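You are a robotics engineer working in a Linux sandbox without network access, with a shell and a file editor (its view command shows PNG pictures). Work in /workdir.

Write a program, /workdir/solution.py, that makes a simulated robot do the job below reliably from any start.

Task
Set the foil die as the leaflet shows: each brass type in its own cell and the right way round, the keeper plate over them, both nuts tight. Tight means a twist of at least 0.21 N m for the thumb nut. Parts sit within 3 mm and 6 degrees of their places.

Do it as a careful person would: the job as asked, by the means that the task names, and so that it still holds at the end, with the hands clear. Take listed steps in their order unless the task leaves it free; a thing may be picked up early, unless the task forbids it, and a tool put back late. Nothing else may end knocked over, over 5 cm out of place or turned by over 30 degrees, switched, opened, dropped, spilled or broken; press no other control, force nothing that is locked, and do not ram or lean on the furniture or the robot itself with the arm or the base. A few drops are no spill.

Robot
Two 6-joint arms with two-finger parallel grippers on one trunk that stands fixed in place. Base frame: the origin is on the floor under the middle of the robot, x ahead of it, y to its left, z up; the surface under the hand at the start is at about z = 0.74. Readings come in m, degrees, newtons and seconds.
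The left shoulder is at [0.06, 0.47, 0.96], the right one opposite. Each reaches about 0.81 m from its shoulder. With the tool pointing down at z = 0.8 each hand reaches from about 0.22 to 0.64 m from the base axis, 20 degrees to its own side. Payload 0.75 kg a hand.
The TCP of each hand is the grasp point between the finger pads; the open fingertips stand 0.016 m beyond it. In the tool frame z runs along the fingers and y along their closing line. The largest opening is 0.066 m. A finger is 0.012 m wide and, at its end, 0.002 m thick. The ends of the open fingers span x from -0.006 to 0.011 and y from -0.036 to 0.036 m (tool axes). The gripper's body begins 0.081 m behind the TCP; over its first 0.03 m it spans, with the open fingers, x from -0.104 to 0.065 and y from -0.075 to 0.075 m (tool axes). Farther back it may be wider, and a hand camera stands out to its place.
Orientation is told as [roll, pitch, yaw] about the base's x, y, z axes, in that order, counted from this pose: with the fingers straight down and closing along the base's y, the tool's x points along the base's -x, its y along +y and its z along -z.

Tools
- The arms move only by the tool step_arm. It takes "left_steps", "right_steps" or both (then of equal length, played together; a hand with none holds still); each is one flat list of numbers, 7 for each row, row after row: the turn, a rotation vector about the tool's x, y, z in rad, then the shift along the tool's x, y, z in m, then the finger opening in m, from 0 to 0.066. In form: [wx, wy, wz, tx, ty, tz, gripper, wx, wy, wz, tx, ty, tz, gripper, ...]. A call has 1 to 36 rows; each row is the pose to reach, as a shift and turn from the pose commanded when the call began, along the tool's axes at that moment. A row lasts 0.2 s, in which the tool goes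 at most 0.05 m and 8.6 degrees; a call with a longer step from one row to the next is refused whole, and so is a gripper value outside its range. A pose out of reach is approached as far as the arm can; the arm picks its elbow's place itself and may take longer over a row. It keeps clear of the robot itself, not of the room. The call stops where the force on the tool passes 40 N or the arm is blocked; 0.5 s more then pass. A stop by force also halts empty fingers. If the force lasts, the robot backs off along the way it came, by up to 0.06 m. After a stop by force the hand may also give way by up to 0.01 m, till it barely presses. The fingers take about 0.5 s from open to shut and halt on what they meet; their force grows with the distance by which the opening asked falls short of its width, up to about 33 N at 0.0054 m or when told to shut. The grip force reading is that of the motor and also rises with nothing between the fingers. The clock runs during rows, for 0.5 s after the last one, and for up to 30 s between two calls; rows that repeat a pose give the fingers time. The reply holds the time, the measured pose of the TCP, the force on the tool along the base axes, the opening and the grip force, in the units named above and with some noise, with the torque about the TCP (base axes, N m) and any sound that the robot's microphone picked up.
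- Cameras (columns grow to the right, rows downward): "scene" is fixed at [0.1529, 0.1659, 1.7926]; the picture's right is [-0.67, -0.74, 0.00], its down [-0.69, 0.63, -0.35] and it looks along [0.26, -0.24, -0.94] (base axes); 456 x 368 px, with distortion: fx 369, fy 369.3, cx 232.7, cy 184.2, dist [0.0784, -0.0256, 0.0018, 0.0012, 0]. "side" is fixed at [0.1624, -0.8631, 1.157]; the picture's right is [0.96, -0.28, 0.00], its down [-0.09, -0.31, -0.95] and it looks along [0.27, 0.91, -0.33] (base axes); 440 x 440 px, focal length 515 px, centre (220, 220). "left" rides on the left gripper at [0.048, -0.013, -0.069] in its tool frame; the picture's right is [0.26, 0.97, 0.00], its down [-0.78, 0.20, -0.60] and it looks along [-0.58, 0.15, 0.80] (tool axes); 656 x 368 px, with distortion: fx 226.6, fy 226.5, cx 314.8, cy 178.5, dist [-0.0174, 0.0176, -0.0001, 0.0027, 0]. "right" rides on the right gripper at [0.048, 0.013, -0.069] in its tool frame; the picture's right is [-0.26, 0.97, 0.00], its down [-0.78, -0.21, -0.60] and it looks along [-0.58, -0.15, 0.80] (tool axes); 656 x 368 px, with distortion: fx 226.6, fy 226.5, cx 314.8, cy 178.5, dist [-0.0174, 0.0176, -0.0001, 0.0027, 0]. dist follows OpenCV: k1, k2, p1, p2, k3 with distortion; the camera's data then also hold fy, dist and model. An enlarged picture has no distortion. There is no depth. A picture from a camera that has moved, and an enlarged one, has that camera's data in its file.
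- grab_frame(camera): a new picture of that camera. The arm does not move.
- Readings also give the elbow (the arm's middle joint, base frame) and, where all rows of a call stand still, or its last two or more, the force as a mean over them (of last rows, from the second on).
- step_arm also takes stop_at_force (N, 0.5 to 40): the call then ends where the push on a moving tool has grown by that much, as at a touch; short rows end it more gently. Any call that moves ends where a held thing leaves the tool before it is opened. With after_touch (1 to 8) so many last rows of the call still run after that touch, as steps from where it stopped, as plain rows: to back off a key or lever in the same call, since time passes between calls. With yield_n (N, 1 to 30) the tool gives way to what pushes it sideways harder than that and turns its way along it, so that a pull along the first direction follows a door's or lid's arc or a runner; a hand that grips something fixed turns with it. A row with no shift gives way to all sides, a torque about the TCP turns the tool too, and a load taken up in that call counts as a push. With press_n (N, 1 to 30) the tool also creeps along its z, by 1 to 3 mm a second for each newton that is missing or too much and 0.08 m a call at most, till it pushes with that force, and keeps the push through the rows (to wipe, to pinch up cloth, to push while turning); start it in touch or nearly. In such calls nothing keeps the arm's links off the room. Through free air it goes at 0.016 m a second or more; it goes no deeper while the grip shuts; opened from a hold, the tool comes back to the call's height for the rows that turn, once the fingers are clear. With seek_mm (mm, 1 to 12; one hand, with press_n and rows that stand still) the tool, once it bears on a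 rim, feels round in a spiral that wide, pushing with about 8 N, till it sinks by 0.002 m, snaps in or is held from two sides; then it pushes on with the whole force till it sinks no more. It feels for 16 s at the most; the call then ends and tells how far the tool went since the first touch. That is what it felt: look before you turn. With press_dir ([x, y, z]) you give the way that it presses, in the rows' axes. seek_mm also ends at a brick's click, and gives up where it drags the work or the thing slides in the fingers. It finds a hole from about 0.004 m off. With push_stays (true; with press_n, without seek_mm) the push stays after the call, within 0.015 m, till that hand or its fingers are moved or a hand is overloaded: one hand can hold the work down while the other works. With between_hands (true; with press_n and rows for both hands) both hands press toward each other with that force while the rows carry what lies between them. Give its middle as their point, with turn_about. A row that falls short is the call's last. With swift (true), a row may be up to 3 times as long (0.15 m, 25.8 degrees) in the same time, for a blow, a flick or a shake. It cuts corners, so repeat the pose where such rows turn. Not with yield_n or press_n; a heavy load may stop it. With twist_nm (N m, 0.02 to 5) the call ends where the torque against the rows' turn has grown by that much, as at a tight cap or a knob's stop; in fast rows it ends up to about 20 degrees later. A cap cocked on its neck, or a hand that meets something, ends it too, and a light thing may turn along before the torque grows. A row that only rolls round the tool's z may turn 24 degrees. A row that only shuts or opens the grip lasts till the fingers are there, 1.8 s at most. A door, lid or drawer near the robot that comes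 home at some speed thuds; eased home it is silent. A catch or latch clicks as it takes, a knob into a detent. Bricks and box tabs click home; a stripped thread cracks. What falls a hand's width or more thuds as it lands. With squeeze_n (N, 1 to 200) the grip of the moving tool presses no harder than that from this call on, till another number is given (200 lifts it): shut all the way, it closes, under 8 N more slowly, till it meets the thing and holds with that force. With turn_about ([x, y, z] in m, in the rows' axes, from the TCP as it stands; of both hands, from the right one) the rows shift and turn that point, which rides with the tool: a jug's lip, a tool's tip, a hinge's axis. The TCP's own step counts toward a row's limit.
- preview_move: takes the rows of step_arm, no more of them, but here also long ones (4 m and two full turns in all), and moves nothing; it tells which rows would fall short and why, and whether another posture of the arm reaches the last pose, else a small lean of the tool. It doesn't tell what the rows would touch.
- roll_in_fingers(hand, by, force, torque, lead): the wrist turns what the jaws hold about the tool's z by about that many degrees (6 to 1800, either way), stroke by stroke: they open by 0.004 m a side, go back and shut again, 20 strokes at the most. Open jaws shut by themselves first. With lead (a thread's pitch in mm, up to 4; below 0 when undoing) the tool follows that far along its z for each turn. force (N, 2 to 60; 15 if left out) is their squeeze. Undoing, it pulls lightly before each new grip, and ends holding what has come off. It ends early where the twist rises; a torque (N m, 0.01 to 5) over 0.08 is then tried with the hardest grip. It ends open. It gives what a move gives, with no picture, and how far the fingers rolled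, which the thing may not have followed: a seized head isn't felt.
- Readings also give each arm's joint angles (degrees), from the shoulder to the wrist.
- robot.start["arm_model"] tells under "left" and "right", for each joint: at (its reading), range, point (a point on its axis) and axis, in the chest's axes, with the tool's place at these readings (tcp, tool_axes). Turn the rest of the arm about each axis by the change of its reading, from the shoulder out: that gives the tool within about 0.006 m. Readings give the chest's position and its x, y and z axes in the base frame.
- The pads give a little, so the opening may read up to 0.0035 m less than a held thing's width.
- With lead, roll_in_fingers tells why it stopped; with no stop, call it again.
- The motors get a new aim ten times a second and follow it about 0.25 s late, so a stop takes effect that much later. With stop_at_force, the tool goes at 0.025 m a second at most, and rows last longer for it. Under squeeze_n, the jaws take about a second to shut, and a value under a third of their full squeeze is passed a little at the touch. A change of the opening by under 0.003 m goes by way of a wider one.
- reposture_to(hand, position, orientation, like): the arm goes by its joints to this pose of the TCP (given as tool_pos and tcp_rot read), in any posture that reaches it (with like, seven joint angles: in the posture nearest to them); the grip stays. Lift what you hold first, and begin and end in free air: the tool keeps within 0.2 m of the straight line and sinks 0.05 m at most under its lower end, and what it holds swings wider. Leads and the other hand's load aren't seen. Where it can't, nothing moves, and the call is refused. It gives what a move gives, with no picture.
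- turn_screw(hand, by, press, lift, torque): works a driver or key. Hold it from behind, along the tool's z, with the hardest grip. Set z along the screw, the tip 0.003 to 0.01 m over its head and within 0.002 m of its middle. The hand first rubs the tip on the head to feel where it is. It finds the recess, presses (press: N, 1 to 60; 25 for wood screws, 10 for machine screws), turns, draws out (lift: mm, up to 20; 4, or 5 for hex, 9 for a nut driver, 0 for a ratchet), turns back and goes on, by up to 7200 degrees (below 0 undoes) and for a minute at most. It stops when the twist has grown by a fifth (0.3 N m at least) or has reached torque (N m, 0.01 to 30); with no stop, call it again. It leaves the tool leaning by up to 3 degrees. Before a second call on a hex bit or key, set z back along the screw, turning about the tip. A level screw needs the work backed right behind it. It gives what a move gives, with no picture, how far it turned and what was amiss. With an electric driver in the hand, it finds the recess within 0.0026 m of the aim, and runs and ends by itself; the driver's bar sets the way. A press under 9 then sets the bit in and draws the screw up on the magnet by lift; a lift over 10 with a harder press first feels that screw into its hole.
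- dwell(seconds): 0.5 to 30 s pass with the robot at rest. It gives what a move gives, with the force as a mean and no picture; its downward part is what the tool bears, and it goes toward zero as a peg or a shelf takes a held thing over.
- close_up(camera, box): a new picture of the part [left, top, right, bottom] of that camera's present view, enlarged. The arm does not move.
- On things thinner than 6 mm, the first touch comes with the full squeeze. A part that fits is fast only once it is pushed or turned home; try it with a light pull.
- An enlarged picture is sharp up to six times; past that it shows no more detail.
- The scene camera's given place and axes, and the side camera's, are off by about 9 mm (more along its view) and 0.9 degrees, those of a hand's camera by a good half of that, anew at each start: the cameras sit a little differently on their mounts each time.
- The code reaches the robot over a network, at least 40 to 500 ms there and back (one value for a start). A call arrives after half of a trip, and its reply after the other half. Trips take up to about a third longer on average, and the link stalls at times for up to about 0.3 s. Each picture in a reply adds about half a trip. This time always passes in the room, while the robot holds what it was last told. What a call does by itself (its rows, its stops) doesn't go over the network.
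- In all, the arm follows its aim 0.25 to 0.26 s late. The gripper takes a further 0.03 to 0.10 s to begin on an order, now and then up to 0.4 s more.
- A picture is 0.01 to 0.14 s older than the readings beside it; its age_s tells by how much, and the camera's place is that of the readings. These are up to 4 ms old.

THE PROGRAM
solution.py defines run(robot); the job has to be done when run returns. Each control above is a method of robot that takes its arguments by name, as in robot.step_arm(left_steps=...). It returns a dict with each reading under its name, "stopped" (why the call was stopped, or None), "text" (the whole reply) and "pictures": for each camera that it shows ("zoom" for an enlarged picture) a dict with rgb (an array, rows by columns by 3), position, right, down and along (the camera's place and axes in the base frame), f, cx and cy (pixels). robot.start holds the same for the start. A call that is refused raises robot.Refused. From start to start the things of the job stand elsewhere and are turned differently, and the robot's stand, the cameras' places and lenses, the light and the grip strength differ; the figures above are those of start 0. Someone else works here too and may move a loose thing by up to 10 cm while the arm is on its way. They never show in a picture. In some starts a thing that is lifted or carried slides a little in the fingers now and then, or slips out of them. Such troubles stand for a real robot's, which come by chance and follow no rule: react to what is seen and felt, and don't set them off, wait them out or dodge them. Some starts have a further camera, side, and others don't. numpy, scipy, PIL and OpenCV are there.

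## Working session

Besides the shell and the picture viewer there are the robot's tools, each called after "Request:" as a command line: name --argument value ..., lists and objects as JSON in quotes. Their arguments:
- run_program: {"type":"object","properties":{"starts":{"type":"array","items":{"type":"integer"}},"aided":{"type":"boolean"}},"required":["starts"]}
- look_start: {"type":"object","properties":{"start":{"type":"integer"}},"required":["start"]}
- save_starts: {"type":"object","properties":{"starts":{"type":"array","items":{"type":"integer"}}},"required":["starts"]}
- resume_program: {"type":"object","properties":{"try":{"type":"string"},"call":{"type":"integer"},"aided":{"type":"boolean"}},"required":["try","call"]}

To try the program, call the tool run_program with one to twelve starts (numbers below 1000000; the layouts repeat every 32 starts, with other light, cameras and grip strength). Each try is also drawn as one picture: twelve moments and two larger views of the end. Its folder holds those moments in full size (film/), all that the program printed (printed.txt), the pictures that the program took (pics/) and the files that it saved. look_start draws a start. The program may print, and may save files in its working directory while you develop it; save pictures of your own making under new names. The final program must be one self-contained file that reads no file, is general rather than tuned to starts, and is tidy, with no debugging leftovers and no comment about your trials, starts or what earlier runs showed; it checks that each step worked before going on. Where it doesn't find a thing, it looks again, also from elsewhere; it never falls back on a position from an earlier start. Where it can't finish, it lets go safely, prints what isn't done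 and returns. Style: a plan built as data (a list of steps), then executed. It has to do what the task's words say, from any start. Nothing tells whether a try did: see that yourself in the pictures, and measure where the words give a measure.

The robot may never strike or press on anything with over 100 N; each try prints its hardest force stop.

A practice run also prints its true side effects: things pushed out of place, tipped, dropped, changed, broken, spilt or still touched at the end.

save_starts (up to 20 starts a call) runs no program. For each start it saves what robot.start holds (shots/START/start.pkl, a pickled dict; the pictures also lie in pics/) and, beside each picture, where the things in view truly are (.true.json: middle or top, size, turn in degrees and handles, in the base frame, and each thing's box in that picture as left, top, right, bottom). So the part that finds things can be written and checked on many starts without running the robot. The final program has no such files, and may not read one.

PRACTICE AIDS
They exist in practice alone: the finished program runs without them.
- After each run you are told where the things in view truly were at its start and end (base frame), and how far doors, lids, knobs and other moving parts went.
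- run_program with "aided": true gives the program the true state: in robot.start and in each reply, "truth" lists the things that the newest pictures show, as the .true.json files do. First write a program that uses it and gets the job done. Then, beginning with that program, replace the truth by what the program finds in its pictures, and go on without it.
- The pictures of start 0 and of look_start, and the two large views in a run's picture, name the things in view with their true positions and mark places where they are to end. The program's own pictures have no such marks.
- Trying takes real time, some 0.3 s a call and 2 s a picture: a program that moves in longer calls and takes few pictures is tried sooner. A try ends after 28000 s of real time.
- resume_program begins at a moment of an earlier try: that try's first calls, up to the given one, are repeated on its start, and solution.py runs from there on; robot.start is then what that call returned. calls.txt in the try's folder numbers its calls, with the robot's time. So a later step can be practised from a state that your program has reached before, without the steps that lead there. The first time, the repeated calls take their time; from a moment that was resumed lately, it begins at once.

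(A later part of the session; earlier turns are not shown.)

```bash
        fits = [Fit(views, start, keeper_model, spread(8, 8, 5, 3), (12, 8, 5, 4)) for start in starts]
        if fits:
            pose = max(fits, key=lambda fit: fit.count).pose
            shares = [Fit([view], pose, keeper_model, spread(2, 2, 0.5, 0.5), (6, 4, 3, 2)).share for view in views]
            dbg('inspect keeper', [f.count for f in fits], np.array(shares), mmdeg(inv(self.keeper_seat()) @ pose))
            for view in views: keep('inspect keeper', view, pose)
            if np.mean(shares) > 0.3:
                keeper.pose = pose
                return
        keeper.lose()
        raise Trouble("the keeper is not where it was")

    def wrist_distance(self, arm, grip, pose):
        return norm(carry(pose @ grip.hold, (0, 0, -HAND)) - arm.shoulder)

    def pull(self, arm, grip, pose, reach, least=0.0):
        """The shortest slide of the keeper, back and toward the arm, that brings the wrist within this reach."""
        pulls = [(-back, aside * SIGN[arm.side], 0) for back in np.arange(0, 0.05, 0.002) for aside in np.arange(0, 0.13, 0.002)]

        def awkward(pull):
            slid = frame(pos=self.die[:3, :3] @ pull) @ pose
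            gap = carry(inv(self.die) @ slid, self.keeper.points)[:, 0].min() - DIE_HALF[0]
            return (8 * max(0, self.wrist_distance(arm, grip, slid) - reach) + 20 * max(0, 0.007 - gap)
                    + norm(pull) + 8 * max(0, least - norm(pull)))

        return self.die[:3, :3] @ min(pulls, key=awkward)

    def clear_keeper_way(self, arm):
        """Moves aside the nuts that the keeper could meet as it slides toward this arm."""
        keeper = self.keeper
        pull = self.pull(arm, keeper.grips[-2], keeper.pose, LIFT_REACH - 0.015)
        way = Obstacles([(frame(pos=pull * part) @ keeper.pose, keeper.boxes) for part in (0, 0.5, 1)])
        for nut in self.nuts:
            if norm(pull) and nut.pose is not None and way.gap(carry(nut.pose, nut.points)) < 0.012:
                self.bring(nut)

    def draw_keeper(self, arm, depth):
        """Hooks the shut fingers into the short window and slides the keeper toward the arm, clear of the die."""
        keeper, sign = self.keeper, SIGN[arm.side]

        def tool(x, y, z):
            tip = carry(keeper.pose, (x, y * sign, z))
            return frame(pos=tip) @ leaning(arm.heading(tip), lean) @ inv(TIP)

        for lean in np.arange(0, 46, 3) * DEG:
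            if arm.joints(tool(-0.026, 0, -depth), 1.6) is not None and arm.joints(tool(-0.026, 0, 0.05), 1.6) is not None:
                break
        arm.opening = 0.04
        self.travel(arm, arm.joints(tool(-0.026, 0.02, 0.05), 0))
        self.refind(arm, keeper)
        pull = self.pull(arm, keeper.grips[-2], keeper.pose, GRIP_REACH, least=0.012) @ keeper.pose[:3, :3]
        back, aside = np.clip((-pull[0], sign * pull[1]), 0, 0.045)
        y = min(0.042, 0.043 * aside / max(back, 0.001))
        dbg('draw lean', lean / DEG, 'pull', back, aside, y)
        arm.opening = 0
        arm.glide(tool(-0.027, 0.8 * y, 0.02), tool(-0.027, 0.8 * y, -depth))
        dbg('hooked', mmdeg(inv(keeper.pose) @ arm.tool() @ TIP), arm.reading("contact_force"))
        arm.glide(tool(-0.034, y, -depth - 0.001), tool(-0.035 - back, y + aside, -depth - 0.002), step=0.003, free=False)
        dbg('drawn', mmdeg(inv(keeper.pose) @ arm.tool() @ TIP), arm.reading("contact_force"))
        arm.glide(*(tool(-0.03 - back, 0.9 * y + aside, z) for z in (0, 0.05)), step=0.006, hold=2)
        keeper.pose = keeper.pose @ shift(-back, sign * aside)
        self.inspect_keeper()

    def keeper_cost(self, arm, grip):
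        obstacles, poses = self.obstacles(self.keeper), (self.keeper.pose, shift(z=0.01) @ self.keeper_seat())
        return sum(self.grip_cost(arm, grip, pose, obstacles)
                   + weight * max(0, self.wrist_distance(arm, grip, pose) - LIFT_REACH + 0.007)
                   for pose, weight in zip(poses, (20, 60)))

    def grasp_keeper(self):
        """Grips the keeper by the ends of its handle, after drawing it into reach if need be; gives the arm."""
        for depth in (0.006, 0.006, 0.006, 0.003, 0.007, 0.003):
            arm, grip = min(itertools.product(self.arms, self.keeper.grips), key=lambda option: self.keeper_cost(*option))
            dbg('KEEPER', arm.side, 'lean', round(grip.lean / DEG), self.keeper_cost(arm, grip))
            if np.isinf(self.keeper_cost(arm, grip)):
                arm, grip = self.nearer_arm(self.keeper.pose[:3, 3]), None
            self.clear_keeper_way(arm)
            if grip is None:
                self.draw_keeper(arm, depth)
            elif self.grasp(arm, self.keeper, grip):
                return arm
        raise Trouble("the keeper does not come into reach")

    def lift_keeper(self, arm):
        """A stretched arm cannot bear the keeper, so it slides it nearer on its rack until a trial lift works."""
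        arm.weight = self.keeper.weight
        for reach in (LIFT_REACH, LIFT_REACH - 0.015, LIFT_REACH - 0.03):
            if self.wrist_distance(arm, self.grip, self.origin) > reach:
                squared = frame(turn(2, yaw_of(self.die) - yaw_of(self.origin))[:3, :3] @ self.origin[:3, :3], self.origin[:3, 3])
                self.origin = frame(pos=self.pull(arm, self.grip, squared, reach)) @ squared
                arm.glide(self.origin @ self.hold, step=0.003, free=False)
                dbg('slid', mmdeg(inv(self.origin) @ self.load_pose(arm)), mmdeg(inv(self.keeper_seat()) @ self.origin), arm.reading("contact_force"))
            low = arm.tool()[2, 3]
            arm.glide(shift(z=0.015) @ self.origin @ self.hold, step=0.004, free=False)
            dbg('trial lift', round(self.wrist_distance(arm, self.grip, self.origin), 3), (arm.tool()[2, 3] - low) * 1000)
            if arm.tool()[2, 3] - low > 0.006:
                return self.lift(arm)
            arm.glide(self.origin @ self.hold, step=0.004, free=False)
        raise Trouble("the keeper does not rise")

'''+slip+'''    def put_keeper_on(self, arm):
        seat = self.keeper_seat()
        arm.glide(shift(z=STUD_HEIGHT + 0.02) @ seat @ self.hold, step=0.012)
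        for aim in SEARCH:
            self.measure_hold(arm)
            if self.slip_over_studs(arm, aim):
                break
        else:
            raise Trouble("the keeper does not go over the studs")
        obstacles, hand = self.obstacles(), hand_points(self.grip.width + 0.008)
        drop = next((z for z in np.arange(1, 8) * MM if obstacles.gap(carry(shift(z=z) @ seat @ self.hold, hand)) > 0.002), 0.008)
        arm.glide(shift(z=drop) @ seat @ self.hold, step=0.002, free=False)
        dbg('release', drop, mmdeg(inv(seat) @ self.load_pose(arm)))
        self.let_go(arm)
        self.keeper.pose = seat

    def lay_keeper(self):
        for _ in range(4):
            self.inspect_keeper()
            if alike(self.keeper.pose, self.keeper_seat(), 0.003, 1.5 * DEG):
                self.keeper.pose, self.keeper.done = self.keeper_seat(), True
                return
            arm = self.grasp_keeper()
            self.lift_keeper(arm)
            self.put_keeper_on(arm)
        raise Trouble("the keeper does not lie flat on the die")


''')
s=open('/workdir/src/85_nuts.py').read()
a=s.index("    def over_stud"); b=s.index("    def plan_strokes")
s=s[:a]+'''    def on_stud(self, stud, obstacles, arm, grip):
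        """The cost of holding a nut on its stud with this grip, and the nut's best pose there."""
        return self.easiest(arm, grip, self.nuts[stud], self.stud_top(stud) @ shift(z=-LEAD_IN), obstacles)

    def slip_on_stud(self, arm, stud):
        top, yaw = self.stud_top(stud), yaw_of(inv(self.die) @ self.on_stud(stud, self.obstacles(), arm, self.grip)[1])

        def tool(x, y, z):
            return top @ flat(x * MM, y * MM, z * MM, yaw) @ self.hold

        self.travel(arm, arm.joints(tool(0, 0, 25), 0))
        for x, y in SEARCH:
            self.measure_hold(arm)
            arm.glide(tool(x, y, 3))
            arm.settle(tool(x, y, 3), 0.0008, 2)
            dbg('  above', mmdeg(inv(top) @ self.load_pose(arm))[:3])
            circle = [tool(x + 1.5 * np.cos(a), y + 1.5 * np.sin(a), -3) for a in np.arange(7) * np.pi / 3]
            arm.glide(tool(x, y, -2), *circle, tool(x, y, -7), step=0.002, free=False)
            dbg('  down ', mmdeg(inv(top) @ self.load_pose(arm))[:3])
            if (inv(top) @ self.load_pose(arm))[2, 3] < -0.0035:
                return self.let_go(arm)
            arm.glide(tool(x, y, 15), free=False)
        raise Trouble("the nut does not go on its stud")

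    def start_nut(self, stud):
        """Puts a nut on its stud, unless it is there."""
        nut, top = self.nuts[stud], self.stud_top(stud)
        if nut.pose is None:
            self.hunt(nut)
        if not (nut.upright() and norm((nut.pose - top)[:2, 3]) < 0.004):
            obstacles = self.obstacles(nut)
            arm = self.bring(nut, lambda *option: self.on_stud(stud, obstacles, *option)[0])
            self.slip_on_stud(arm, stud)
            nut.pose = top @ shift(z=-LEAD_IN)
            self.measure_nut(arm, stud)
        nut.pose, nut.done = top @ shift(z=(nut.pose - top)[2, 3]), True

    def measure_nut(self, arm, stud):
        """Measures how high a nut's sole stands over the keeper."""
        nut, seat = self.nuts[stud], self.keeper_seat() @ shift(*STUDS[stud])
        view = self.look_at(arm, nut, 0.008)
        score, fit = read_nut(view, nut.pose, 0.006, spread(0.6, 3, 0.6, 0.1))
        miss = (inv(seat) @ fit.pose)[:3, 3]
        dbg('  nut', round(score, 2), fit.count, round(fit.share, 2), miss * 1000)
        keep('nut', view, fit.pose)
        if fit.share < 0.4 or norm(miss[:2]) > 0.003:
            nut.lose()
            raise Trouble("the nut is not seen on its stud")
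        nut.pose = seat @ shift(z=miss[2])
        return miss[2]

'''+s[b:]
s=s.replace('''        seat = self.keeper_seat() @ shift(*STUDS[stud])
        nut = next(nut for nut in self.nuts if nut.done and norm(nut.pose[:2, 3] - seat[:2, 3]) < 0.01)
''','''        self.start_nut(stud)
        nut = self.nuts[stud]
''').replace("self.measure_nut(arm, nut, stud)","self.measure_nut(arm, stud)")
open('/workdir/src/85_nuts.py','w').write(s)
E
cat > src/90_plan.py <<'E'
# ---------------------------------------------------------------- the plan

Step = collections.namedtuple("Step", "title action arguments", defaults=[()])
CELL_GROUPS = ([4, 5, 6, 7], [0, 1, 2, 3], [8, 9, 10, 11, 12])
ATTEMPTS = 7


class Job(Fastening):
    def free_hand(self):
        """Puts back what the working hand still holds, opens it and draws it up."""
        arm, part = self.working, self.load
        if arm is None:
            return
        self.shunned.append(arm.tool())
        clear = shift(z=np.clip(TABLE + 0.09 - (arm.tool() @ TIP)[2, 3], 0, HOVER))
        if part and arm.reading("opening") > 0.008:
            if not alike(self.load_pose(arm), self.origin, 0.006, 5 * DEG):
                arm.glide(clear @ arm.tool(), step=0.005, hold=2)
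                self.put_down(arm, self.origin, measure=False)
            else:
                self.let_go(arm)
        else:
            if part:
                part.pose = self.load_pose(arm)
                part.lose()
            self.load, arm.weight = None, 0
            if arm.reading("opening") > 0.008 and not arm.opening:
                arm.set_opening(min(arm.reading("opening") + 0.01, OPEN))
            arm.glide(clear @ arm.tool(), step=0.006, hold=2)
        arm.take_stock()

    def recover(self):
        self.free_hand()
        if self.board is not None:
            self.survey()
            keep('recover', self.overlook(self.die[:3, 3], 0.25))

    def withdraw(self):
        for _ in range(3):
            with contextlib.suppress(Trouble, self.robot.Refused):
                self.free_hand()
                return self.clear_hands()

    def preparation(self):
        return [Step("find the die", self.find_die), Step("find the keeper", self.find_keeper),
                Step("find the leaflet", self.find_leaflet), Step("find the types and nuts", self.survey),
                *(Step(f"calibrate the {arm.side} arm", self.calibrate, (arm,)) for arm in self.arms)]

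    def work(self):
        """Within each group the cells nearest the robot's middle come first, so that each arm works toward itself."""
        cells = [cell for group in CELL_GROUPS for cell in sorted(group, key=lambda cell: abs(self.seat(cell)[1, 3]))]
        return [*(Step(f"set the {SETTING[cell]} in cell {cell + 1}", self.set_type, (cell,)) for cell in cells),
                Step("check the types", self.check_types), Step("lay the keeper", self.lay_keeper),
                Step("start the left nut", self.start_nut, (0,)), Step("start the right nut", self.start_nut, (1,)),
                Step("tighten the left nut", self.tighten, (0,)), Step("tighten the right nut", self.tighten, (1,)),
                Step("check the left nut's twist", self.tighten, (0,)), Step("clear the hands", self.clear_hands)]

    def execute(self, plan):
        """Runs the steps in order, recovering and trying again after trouble; gives the steps that are not done."""
        for number, step in enumerate(plan):
            for attempt in range(ATTEMPTS):
                checkpoint(self, (step.title, attempt))
                try:
                    if attempt:
                        self.recover()
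                    step.action(*step.arguments)
                    break
                except (Trouble, self.robot.Refused) as trouble:
                    dbg('TROUBLE', step.title, trouble)
                    print(f"{step.title}: {trouble}")
            else:
                self.withdraw()
                return plan[number:]
        return []


def run(robot):
    job = Job(robot)
    left = job.execute(job.preparation())
    if left:
        print(f"Nothing is set: could not {left[0].title}.")
        return
    left = job.execute(job.work())
    print("Not done: " + "; ".join(step.title for step in left) if left else "The die is set.")
E
echo "" > whole.py; python3 build.py whole.py && python3 -m pyflakes solution.py 2>&1 | head -20; python3 -c "import lib; print(len(lib.Type.grips), len(lib.Nut.grips))"
```

```text
python3.13: No module named pyflakes
106 36
```

```bash
cd /workdir && ls && wc -l src/*.py && cat build.py && cat dev_head.py dev_tail.py
```

```text
__pycache__
build.py
dc.py
dev_head.py
dev_tail.py
devlib.py
diefit.pkl
dies.pkl
e1.py
e10.py
e11.py
e12.py
e13.py
e14.py
e15.py
e16.py
e2.py
e3.py
e3_.py
e4.py
e5.py
e6.py
e7.py
e8.py
e9.py
exp.py
glyphs.pkl
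kin.py
lib.py
lib2.py
m1.py
m10.py
m11.py
m12.py
m2.py
m3.py
m4.py
m5.py
m6.py
m7.py
m8.py
m9.py
meas.py
nf.py
pics
polys.pkl
rec.py
runs
shots
solution.py
src
src_024
st.py
start0
sv.py
t1.py
t10.py
t11.py
t12.py
t13.py
t14.py
t2.py
t3.py
t4.py
t5.py
t6.py
t7.py
t8.py
t9.py
tq.py
tr.py
v
vis.py
whole.py
   96 src/10_geometry.py
  269 src/20_arm.py
  201 src/30_view.py
   35 src/40_die.py
  111 src/45_type.py
   42 src/47_keeper_nut.py
  192 src/48_parts.py
   44 src/50_calibration.py
  288 src/60_bench.py
  287 src/70_types.py
  180 src/80_keeper.py
  126 src/85_nuts.py
   84 src/90_plan.py
 1955 total
import glob,sys
src=''.join(open(f).read() for f in sorted(glob.glob('/workdir/src/[0-9]*.py')))
open('/workdir/lib.py','w').write(src)
if len(sys.argv)>1:
    open('/workdir/solution.py','w').write(src+open('/workdir/dev_head.py').read()+open(sys.argv[1]).read()+open('/workdir/dev_tail.py').read())

import pickle as _pk, time as _tm, traceback as _tb, builtins as _bi
_LOG=open('log.txt','w',buffering=1)
def dbg(*a): _bi.print(*a,file=_LOG)
def mmdeg(m): return (to_twist(m)*np.repeat([1000,1/DEG],3)).round(1)
_VF=open('views.pkl','wb'); _NF=open('notes.pkl','wb')
def keep(name,v,pose=None):
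    _pk.dump((name,dict(rgb=cv2.imencode('.png',v.rgb)[1],f=v.f,cx=v.centre[0],cy=v.centre[1]),v.pose,cv2.imencode('.png',v.hidden)[1],pose,REC.n),_VF); _VF.flush(); return v
def note(*a): _pk.dump((REC.n,)+a,_NF); _NF.flush()
class _P(_pk.Pickler):
    def persistent_id(s,o):
        if o is REC: return 'robot'
        if isinstance(o,type) and o.__name__ in globals() and globals()[o.__name__] is o: return 'cls:'+o.__name__
class _U(_pk.Unpickler):
    def persistent_load(s,p): return REC if p=='robot' else globals()[p[4:]]
def checkpoint(job,label):
    dbg('== call',REC.n,label,'t',REC.t,'real',round(_tm.time()-REC.t0))
    with open(f'state_{REC.n}.pkl','wb') as f: _P(f).dump((job.__dict__,REC.n))
def restore(cls,run,call,first=None):
    """state of an earlier run; `first` is the whole try that holds robot.start"""
    REC.start=_pk.load(open(f'/workdir/runs/{run}/rec.pkl','rb'))[2] if first is None else _pk.load(open(f'/workdir/runs/{first}/rec.pkl','rb'))[2]
    d,REC.n=_U(open(f'/workdir/runs/{run}/state_{call}.pkl','rb')).load()
    job=cls(REC); arms=job.arms; job.__dict__.update(d)
    for a,b in zip(arms,job.arms):
        for k,v in a.__dict__.items(): b.__dict__.setdefault(k,v)
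    return job
np.set_printoptions(precision=2,suppress=True,linewidth=220)
class _Rec:
    def __init__(s,r): s._r=r; s.start=r.start; s.Refused=r.Refused; s.n=0; s.t=0; s.t0=_tm.time(); s.f=open('rec.pkl','wb'); _pk.dump(('start',{},r.start),s.f)
    def __getattr__(s,n):
        def call(**k):
            r=getattr(s._r,n)(**k); s.n+=1; s.t=r.get('time',s.t)
            q=dict(r); q['pictures']={c:dict(p,rgb=None) for c,p in r.get('pictures',{}).items()}
            _pk.dump((n,k,q),s.f); s.f.flush()
            if r.get('stopped'): dbg('  #%d STOPPED'%s.n,n,r['stopped'])
            for l in r['text'].split('\n'):
                if 'reach' in l or 'sound' in l.lower() or 'heard' in l or 'microph' in l: dbg('  #%d'%s.n,l)
            return r
        return call
def side_look(name,points,margin):
    if 'side' not in REC.start['pictures']: return
    p=REC.start['pictures']['side']; pose=camera_pose(p)
    keep(name,View(REC.close_up(camera='side',box=View(p,pose).box_round(points,margin))['pictures']['zoom'],pose))

_run=run
def run(robot):
    global REC
    REC=_Rec(robot); t=_tm.time()
    try: _run(REC)
    except Exception: dbg(_tb.format_exc()); _bi.print(_tb.format_exc()[-300:])
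    dbg('real time',round(_tm.time()-t),'calls',REC.n)
```

```bash
cd /workdir && cat src/00*.py src/10*.py src/20*.py
```

```text
import collections
import contextlib
import functools
import itertools

import cv2
import numpy as np
from numpy.linalg import inv, norm
from scipy.spatial.transform import Rotation

MM = 1e-3
DEG = np.pi / 180
UP = np.array([0.0, 0.0, 1.0])
TABLE = 0.74


class Trouble(Exception):
    """A step did not work."""


# ---------------------------------------------------------------- geometry

def frame(rot=None, pos=(0, 0, 0)):
    m = np.eye(4)
    if rot is not None:
        m[:3, :3] = rot
    m[:3, 3] = pos
    return m


def shift(x=0.0, y=0.0, z=0.0):
    return frame(pos=(x, y, z))


def turn(axis, angle):
    """The frame turned about axis 0, 1 or 2."""
    m = np.eye(4)
    i, j = (axis + 1) % 3, (axis + 2) % 3
    m[i, i] = m[j, j] = np.cos(angle)
    m[j, i] = np.sin(angle)
    m[i, j] = -m[j, i]
    return m


def flat(x, y, z, yaw=0.0):
    return shift(x, y, z) @ turn(2, yaw)


def yaw_of(m):
    return np.arctan2(m[1, 0], m[0, 0])


def tilt_of(m):
    return np.arccos(np.clip(m[2, 2], -1, 1))


def wrap(angle):
    return (angle + np.pi) % (2 * np.pi) - np.pi


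def from_twist(v):
    return frame(cv2.Rodrigues(np.array(v[3:], float))[0], v[:3])


def to_twist(m):
    return np.r_[m[:3, 3], Rotation.from_matrix(m[:3, :3]).as_rotvec()]


def carry(m, points):
    return np.asarray(points) @ m[:3, :3].T + m[:3, 3]


def blend(a, b, part):
    return a @ from_twist(to_twist(inv(a) @ b) * part)


def alike(a, b, distance, angle):
    step = to_twist(inv(a) @ b)
    return norm(step[:3]) < distance and norm(step[3:]) < angle


def box_corners(low, high):
    return np.array([[x, y, z] for x in (low[0], high[0]) for y in (low[1], high[1])
                     for z in (low[2], high[2])], float)


def least_squares(residual, x, rounds, soft=None):
    """Gauss-Newton; residuals well beyond `soft` count less and less."""
    for k in range(rounds):
        r = residual(x)
        jac = np.column_stack([(residual(x + 1e-6 * e) - r) * 1e6 for e in np.eye(len(x))])
        w = 1 / (1 + (r / soft) ** 2) if soft and k > 1 else np.ones(len(r))
        x = x - np.linalg.solve(jac.T @ (jac * w[:, None]), jac.T @ (w * r))
    return x


# ---------------------------------------------------------------- the arms

FINGERS_DOWN = turn(1, np.pi)
UPPER_ARM, ELBOW_SET, FOREARM, HAND = np.hypot(0.3, 0.06), np.arctan2(0.06, 0.3), 0.3, 0.1997
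JOINT_LOW = np.array([-175, -104, 14, -175, 4, -175]) * DEG
JOINT_HIGH = np.array([175, 70, 160, 175, 126, 175]) * DEG
JOINT_SPARE = np.array([3, 1.5, 11, 60, 6, 3]) * DEG
STIFFNESS = np.array([43, 200, 300, 30, 40, 10])
OPEN = 0.066
TIP = shift(0.004, 0, 0.016)
SIGN = {"left": 1, "right": -1}


def forward(side, q):
    """The TCP's pose for six joint angles."""
    s = SIGN[side]
    return (shift(0.06, 0.47 * s, 0.96) @ turn(2, -s * q[0]) @ turn(1, q[1]) @ shift(0.06, 0, 0.3)
            @ turn(1, q[2]) @ shift(z=FOREARM) @ turn(2, -s * q[3]) @ turn(1, q[4])
            @ turn(2, -s * q[5]) @ shift(z=HAND))


def backward(side, pose):
    """The joint angles, elbow up, for a pose of the TCP; None beyond reach."""
    s = SIGN[side]
    w = pose[:3, 3] - pose[:3, 2] * HAND - (0.06, 0.47 * s, 0.96)
    c = (w @ w - UPPER_ARM ** 2 - FOREARM ** 2) / (2 * UPPER_ARM * FOREARM)
    if abs(c) > 1:
        return None
    bend = np.arccos(c)
    lean = np.arctan2(np.hypot(w[0], w[1]), w[2]) - np.arctan2(FOREARM * np.sin(bend), UPPER_ARM + FOREARM * c)
    swing = np.arctan2(w[1], w[0])
    r = turn(1, -lean - bend) @ turn(2, -swing) @ pose
    return np.array([-s * swing, lean - ELBOW_SET, bend + ELBOW_SET, -s * np.arctan2(r[1, 2], r[0, 2]),
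                     np.arccos(np.clip(r[2, 2], -1, 1)), -s * np.arctan2(r[2, 1], -r[2, 0])])


def upper_limits(q):
    """The joints' upper limits; a stretched arm must keep its shoulder off the robot's own platform."""
    limits = JOINT_HIGH.copy()
    limits[1] = min(limits[1], 56.6 * DEG + 0.085 * q[0] + 0.24 * q[2])
    return limits


def camera_pose(picture):
    u, _, v = np.linalg.svd(np.column_stack([picture[k] for k in ("right", "down", "along")]))
    return frame(u @ v, picture["position"])


def finger_points(opening):
    """Cross-sections of both fingers in the tool frame, from the tip up."""
    sections = [(0.016, -0.001, 0.009, 0, 0.0016), (0.008, -0.0036, 0.0107, 0.0007, 0.005),
                (0, -0.0062, 0.0124, 0.0014, 0.0083), (-0.016, -0.0115, 0.0155, 0.0028, 0.015),
                (-0.033, -0.019, 0.019, 0.003, 0.022), (-0.05, -0.03, 0.027, 0.003, 0.026),
                (-0.065, -0.025, 0.025, 0.003, 0.026)]
    one = np.array([[[x, opening / 2 + y, z] for x in (x0, (x0 + x1) / 2, x1) for y in (y0, y1)]
                    for z, x0, x1, y0, y1 in sections])
    return np.array([one, one * (1, -1, 1)])


HAND_BODY = np.array([[x, y, -0.066] for x in (-0.03, 0.03) for y in np.linspace(-0.077, 0.077, 9)]
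                     + [[x, y, z] for x, z in ((0.048, -0.064), (0.065, -0.078)) for y in (-0.026, 0, 0.026)]
                     + [[x, y, z] for x, z in ((-0.07, -0.1), (-0.105, -0.085), (-0.122, -0.115), (-0.08, -0.14))
                        for y in (-0.03, 0, 0.03)])


@functools.lru_cache(None)
def hand_points(opening):
    """Points all over the hand, in the tool frame."""
    fingers = finger_points(opening)
    between = [fingers[:, :-1] * part + fingers[:, 1:] * (1 - part) for part in (1, 0.5)]
    return np.vstack([points.reshape(-1, 3) for points in between] + [HAND_BODY])


def leaning(heading, lean, roll=0.0):
    """The tool with its fingers slanting toward `heading`; without roll its camera is on the lower side."""
    return turn(2, heading) @ turn(1, -lean) @ FINGERS_DOWN @ turn(2, roll)


class Arm:
    """One arm: its calibrated model, and moves that allow for the joints' friction.

    Joint angles are always those that the motors read; poses are true ones.
    """

    def __init__(self, robot, side):
        self.robot, self.side = robot, side
        self.reply = robot.start
        self.opening = OPEN
        self.shoulder = np.array([0.06, 0.47 * SIGN[side], 0.96])
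        seen = camera_pose(robot.start["pictures"][side])
        self.told_mount = frame((inv(self.read_pose()) @ seen)[:3, :3], (0.0478, -0.0127 * SIGN[side], -0.0691))
        self.told_offset = frame(pos=self.read_pose()[:3, 3] - (seen @ inv(self.told_mount))[:3, 3])
        self.errors = np.zeros(18)
        self.base, self.mount, self.tool_in_camera = np.eye(4), self.told_mount, inv(self.told_mount)
        self.q = self.aim = backward(side, self.read_pose())
        self.lag = np.array([[0.15, -0.3, 0.2, 0.15, 0.15, 0.2], [-0.15, -2.7, -0.6, -0.15, -0.3, -0.2]]) * DEG
        self.lag_samples = np.zeros((2, 6))
        self.weight = 0.0

    def read_pose(self):
        rot = Rotation.from_euler("xyz", self.reply[self.side + "_tcp_rot"], degrees=True).as_matrix()
        return frame(rot, self.reply[self.side + "_tool_pos"]) @ FINGERS_DOWN

    def reading(self, name):
        return self.reply[f"{self.side}_{name}"]

    def set_errors(self, errors):
        """Six numbers each for the shoulder's place, the joints' zeros and the camera's mount."""
        shoulder = frame(pos=self.shoulder)
        self.errors = errors
        self.base = shoulder @ from_twist(errors[:6]) @ inv(shoulder)
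        self.mount = self.told_mount @ from_twist(errors[12:])

    def camera(self, q):
        return self.base @ forward(self.side, q + self.errors[6:12]) @ self.mount

    def tool(self, q=None):
        return self.camera(self.q if q is None else q) @ self.tool_in_camera

    def joints(self, pose, spare=1.0):
        """The joint angles for a pose of the tool; None if they are not well within their ranges."""
        q = backward(self.side, inv(self.base) @ pose @ inv(self.mount @ self.tool_in_camera))
        if q is None:
            return None
        q = q - self.errors[6:12]
        q[5] = wrap(q[5])
        inside = (q > JOINT_LOW + spare * JOINT_SPARE) & (q < upper_limits(q) - spare * JOINT_SPARE)
        return q if inside.all() else None

    def note(self, reply):
        self.reply = reply
        q = backward(self.side, self.read_pose())
        self.q = np.delete(self.reading("joint angles"), 2) * DEG if q is None else q

    def reposture(self, q):
        """Goes to these joint angles by an absolute order, so that the commanded pose is known."""
        pose = forward(self.side, q)
        angles = Rotation.from_matrix((pose @ FINGERS_DOWN)[:3, :3]).as_euler("xyz", degrees=True)
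        self.note(self.robot.reposture_to(hand=self.side, position=pose[:3, 3].tolist(), orientation=angles.tolist(),
                                          like=np.insert(q / DEG, 2, 0).tolist()))
        self.aim = q

    def take_stock(self):
        """After a stop the commanded pose is unknown: orders the arm to stay where it is."""
        try:
            self.reposture(self.rest_aim(self.q))
        except self.robot.Refused:
            self.aim = self.q

    def send(self, aims, **options):
        """Plays rows of commanded joint angles; rows are added where a step would be too long."""
        poses = [(self.aim, forward(self.side, self.aim))]
        for aim in np.clip(aims, JOINT_LOW + 0.1 * DEG, JOINT_HIGH - 0.1 * DEG):
            last, pose = poses[-1]
            step = to_twist(inv(pose) @ forward(self.side, aim))
            count = int(max(norm(step[:3]) / 0.042, norm(step[3:]) / (7.5 * DEG))) + 1
            for k in range(1, count + 1):
                between = last + (aim - last) * k / count
                poses.append((between, forward(self.side, between)))
        for first in range(1, len(poses), 36):
            start, rows = inv(poses[first - 1][1]), []
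            for self.aim, pose in poses[first:first + 36]:
                step = to_twist(start @ pose)
                rows += [*step[3:].tolist(), *step[:3].tolist(), float(self.opening)]
            self.note(self.robot.step_arm(**{self.side + "_steps": rows}, **options))
            if self.reply["stopped"]:
                return

    def load_factor(self, q):
        """The shoulder's friction grows as the arm reaches out."""
        reach = UPPER_ARM * np.sin(q[1] + ELBOW_SET) + FOREARM * np.sin(q[1] + q[2])
        return np.array([1, np.clip(reach / 0.56, 0.45, 1.1), 1, 1, 1, 1])

    def sag(self, q):
        """How far the joints give under the weight in the hand."""
        if not self.weight:
            return 0
        heights = np.array([(forward(self.side, q + 1e-4 * e) @ TIP)[2, 3] for e in np.eye(7, 6)])
        return self.weight * (heights[:6] - heights[6]) * 1e4 / STIFFNESS

    def rest_aim(self, q):
        """The command under which friction holds the joints at q."""
        return q + self.lag.mean(0) * self.load_factor(q) + self.sag(q)

    def follow(self, path, hold=4, free=True):
        """Runs along joint angles, leading each joint by its friction lag, which moves in free air teach."""
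        aims, last = [], self.q
        heading = np.zeros(6)
        for q in path:
            heading = np.where(abs(q - last) > 0.02 * DEG, np.sign(q - last), heading)
            lag = np.where(heading > 0, self.lag[0], np.where(heading < 0, self.lag[1], self.lag.mean(0)))
            aims.append(q + lag * self.load_factor(q) + self.sag(q))
            last = q
        far = abs(last - self.q) > 0.15 * DEG
        before = self.q
        self.send(aims + [aims[-1]] * hold + [self.rest_aim(last)] * free)
        note('follow', self.side, before, last, aims[-1], heading, self.q, hold, free, self.opening, self.reading("opening"), len(path))
        if self.reply["stopped"]:
            self.take_stock()
            raise Trouble(f"the {self.side} arm was stopped")
        if free and hold and norm((self.tool(last) - self.tool())[:3, 3]) < 0.012:
            for row, went in enumerate((far & (heading > 0), far & (heading < 0))):
                self.lag_samples[row] += went
                gain = np.maximum(0.25, 1.5 / (self.lag_samples[row] + 0.5))
                self.lag[row] += went * gain * np.clip(last - self.q, -DEG, DEG) / self.load_factor(last)

    def arc(self, q, rise=0.0):
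        """A path to joint angles that eases in and out, with the shoulder raised by `rise` half way."""
        travel = norm(forward(self.side, q)[:3, 3] - forward(self.side, self.q)[:3, 3]) + 0.6 * rise
        count = int(max(travel / 0.026, abs(q - self.q).sum() / (10 * DEG), abs(q - self.q).max() / (5.5 * DEG))) + 2
        part = np.linspace(0, 1, count + 1)[1:]
        path = self.q + np.outer(part - 0.1 * np.sin(2 * np.pi * part), q - self.q)
        return path + np.outer(np.sin(np.pi * part), (0, -rise, 0.4 * rise, 0, 0, 0))

    def line(self, poses, step=0.004, start=None):
        """Joint angles along straight lines through these poses."""
        path, last = [], self.tool() if start is None else start
        for pose in poses:
            move = to_twist(inv(last) @ pose)
            count = int(max(norm(move[:3]) / step, norm(move[3:]) / (step * 8))) + 1
            path += [self.joints(blend(last, pose, k / count), spare=0) for k in range(1, count + 1)]
            last = pose
        if any(q is None for q in path):
            raise Trouble(f"beyond the {self.side} arm's reach")
        return path

    def glide(self, *poses, step=0.004, hold=4, free=True):
        self.follow(self.line(poses, step), hold, free)

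    def settle(self, pose, within, tries=3):
        """Corrects until the fingertips are this near to their place."""
        for _ in range(tries):
            if norm((self.tool() @ TIP - pose @ TIP)[:3, 3]) < within:
                return
            self.glide(pose, step=0.01)

    def set_opening(self, opening, **options):
        """Works the fingers while the arm rests."""
        self.opening = opening
        self.send([self.rest_aim(self.q)] * 3, **options)

    def heading(self, point):
        return np.arctan2(point[1] - self.shoulder[1], point[0] - self.shoulder[0])

    def viewpoints(self, target, distances):
        """Joint angles that put the target between the open fingers in the picture, each with the view's slant."""
        for lean, aside, roll, down in itertools.product((-10, 5, 20, 35), (-20, 0, 20), range(-150, 151, 30), (-0.4, 0)):
            tool = turn(2, self.heading(target)) @ turn(0, aside * DEG) @ leaning(0, lean * DEG, roll * DEG)
            camera = tool @ inv(self.tool_in_camera)
            ray = camera[:3, :3] @ (0, down, 1) / np.hypot(down, 1)
            for distance in distances:
                q = self.joints(frame(tool[:3, :3], target - distance * ray - camera[:3, 3]), spare=1.3)
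                if q is not None:
                    yield q, np.arccos(-ray[2])

    def look(self, points=None, margin=0.0):
        """A picture from the hand's camera, enlarged round these points."""
        start = self.robot.start["pictures"][self.side]
        box = View(start, self.camera(self.q)).box_round(points, margin)
        picture = self.robot.close_up(camera=self.side, box=box)["pictures"]["zoom"]
        q = backward(self.side, self.told_offset @ camera_pose(picture) @ inv(self.told_mount))
        self.q = self.q if q is None else q
        view = View(picture, self.camera(self.q))
        for finger in finger_points(self.reading("opening")):
            for k in range(len(finger) - 1):
                view.hide(carry(self.tool(), finger[k:k + 2].reshape(-1, 3)))
        return view

cat: 'src/00*.py': No such file or directory
```

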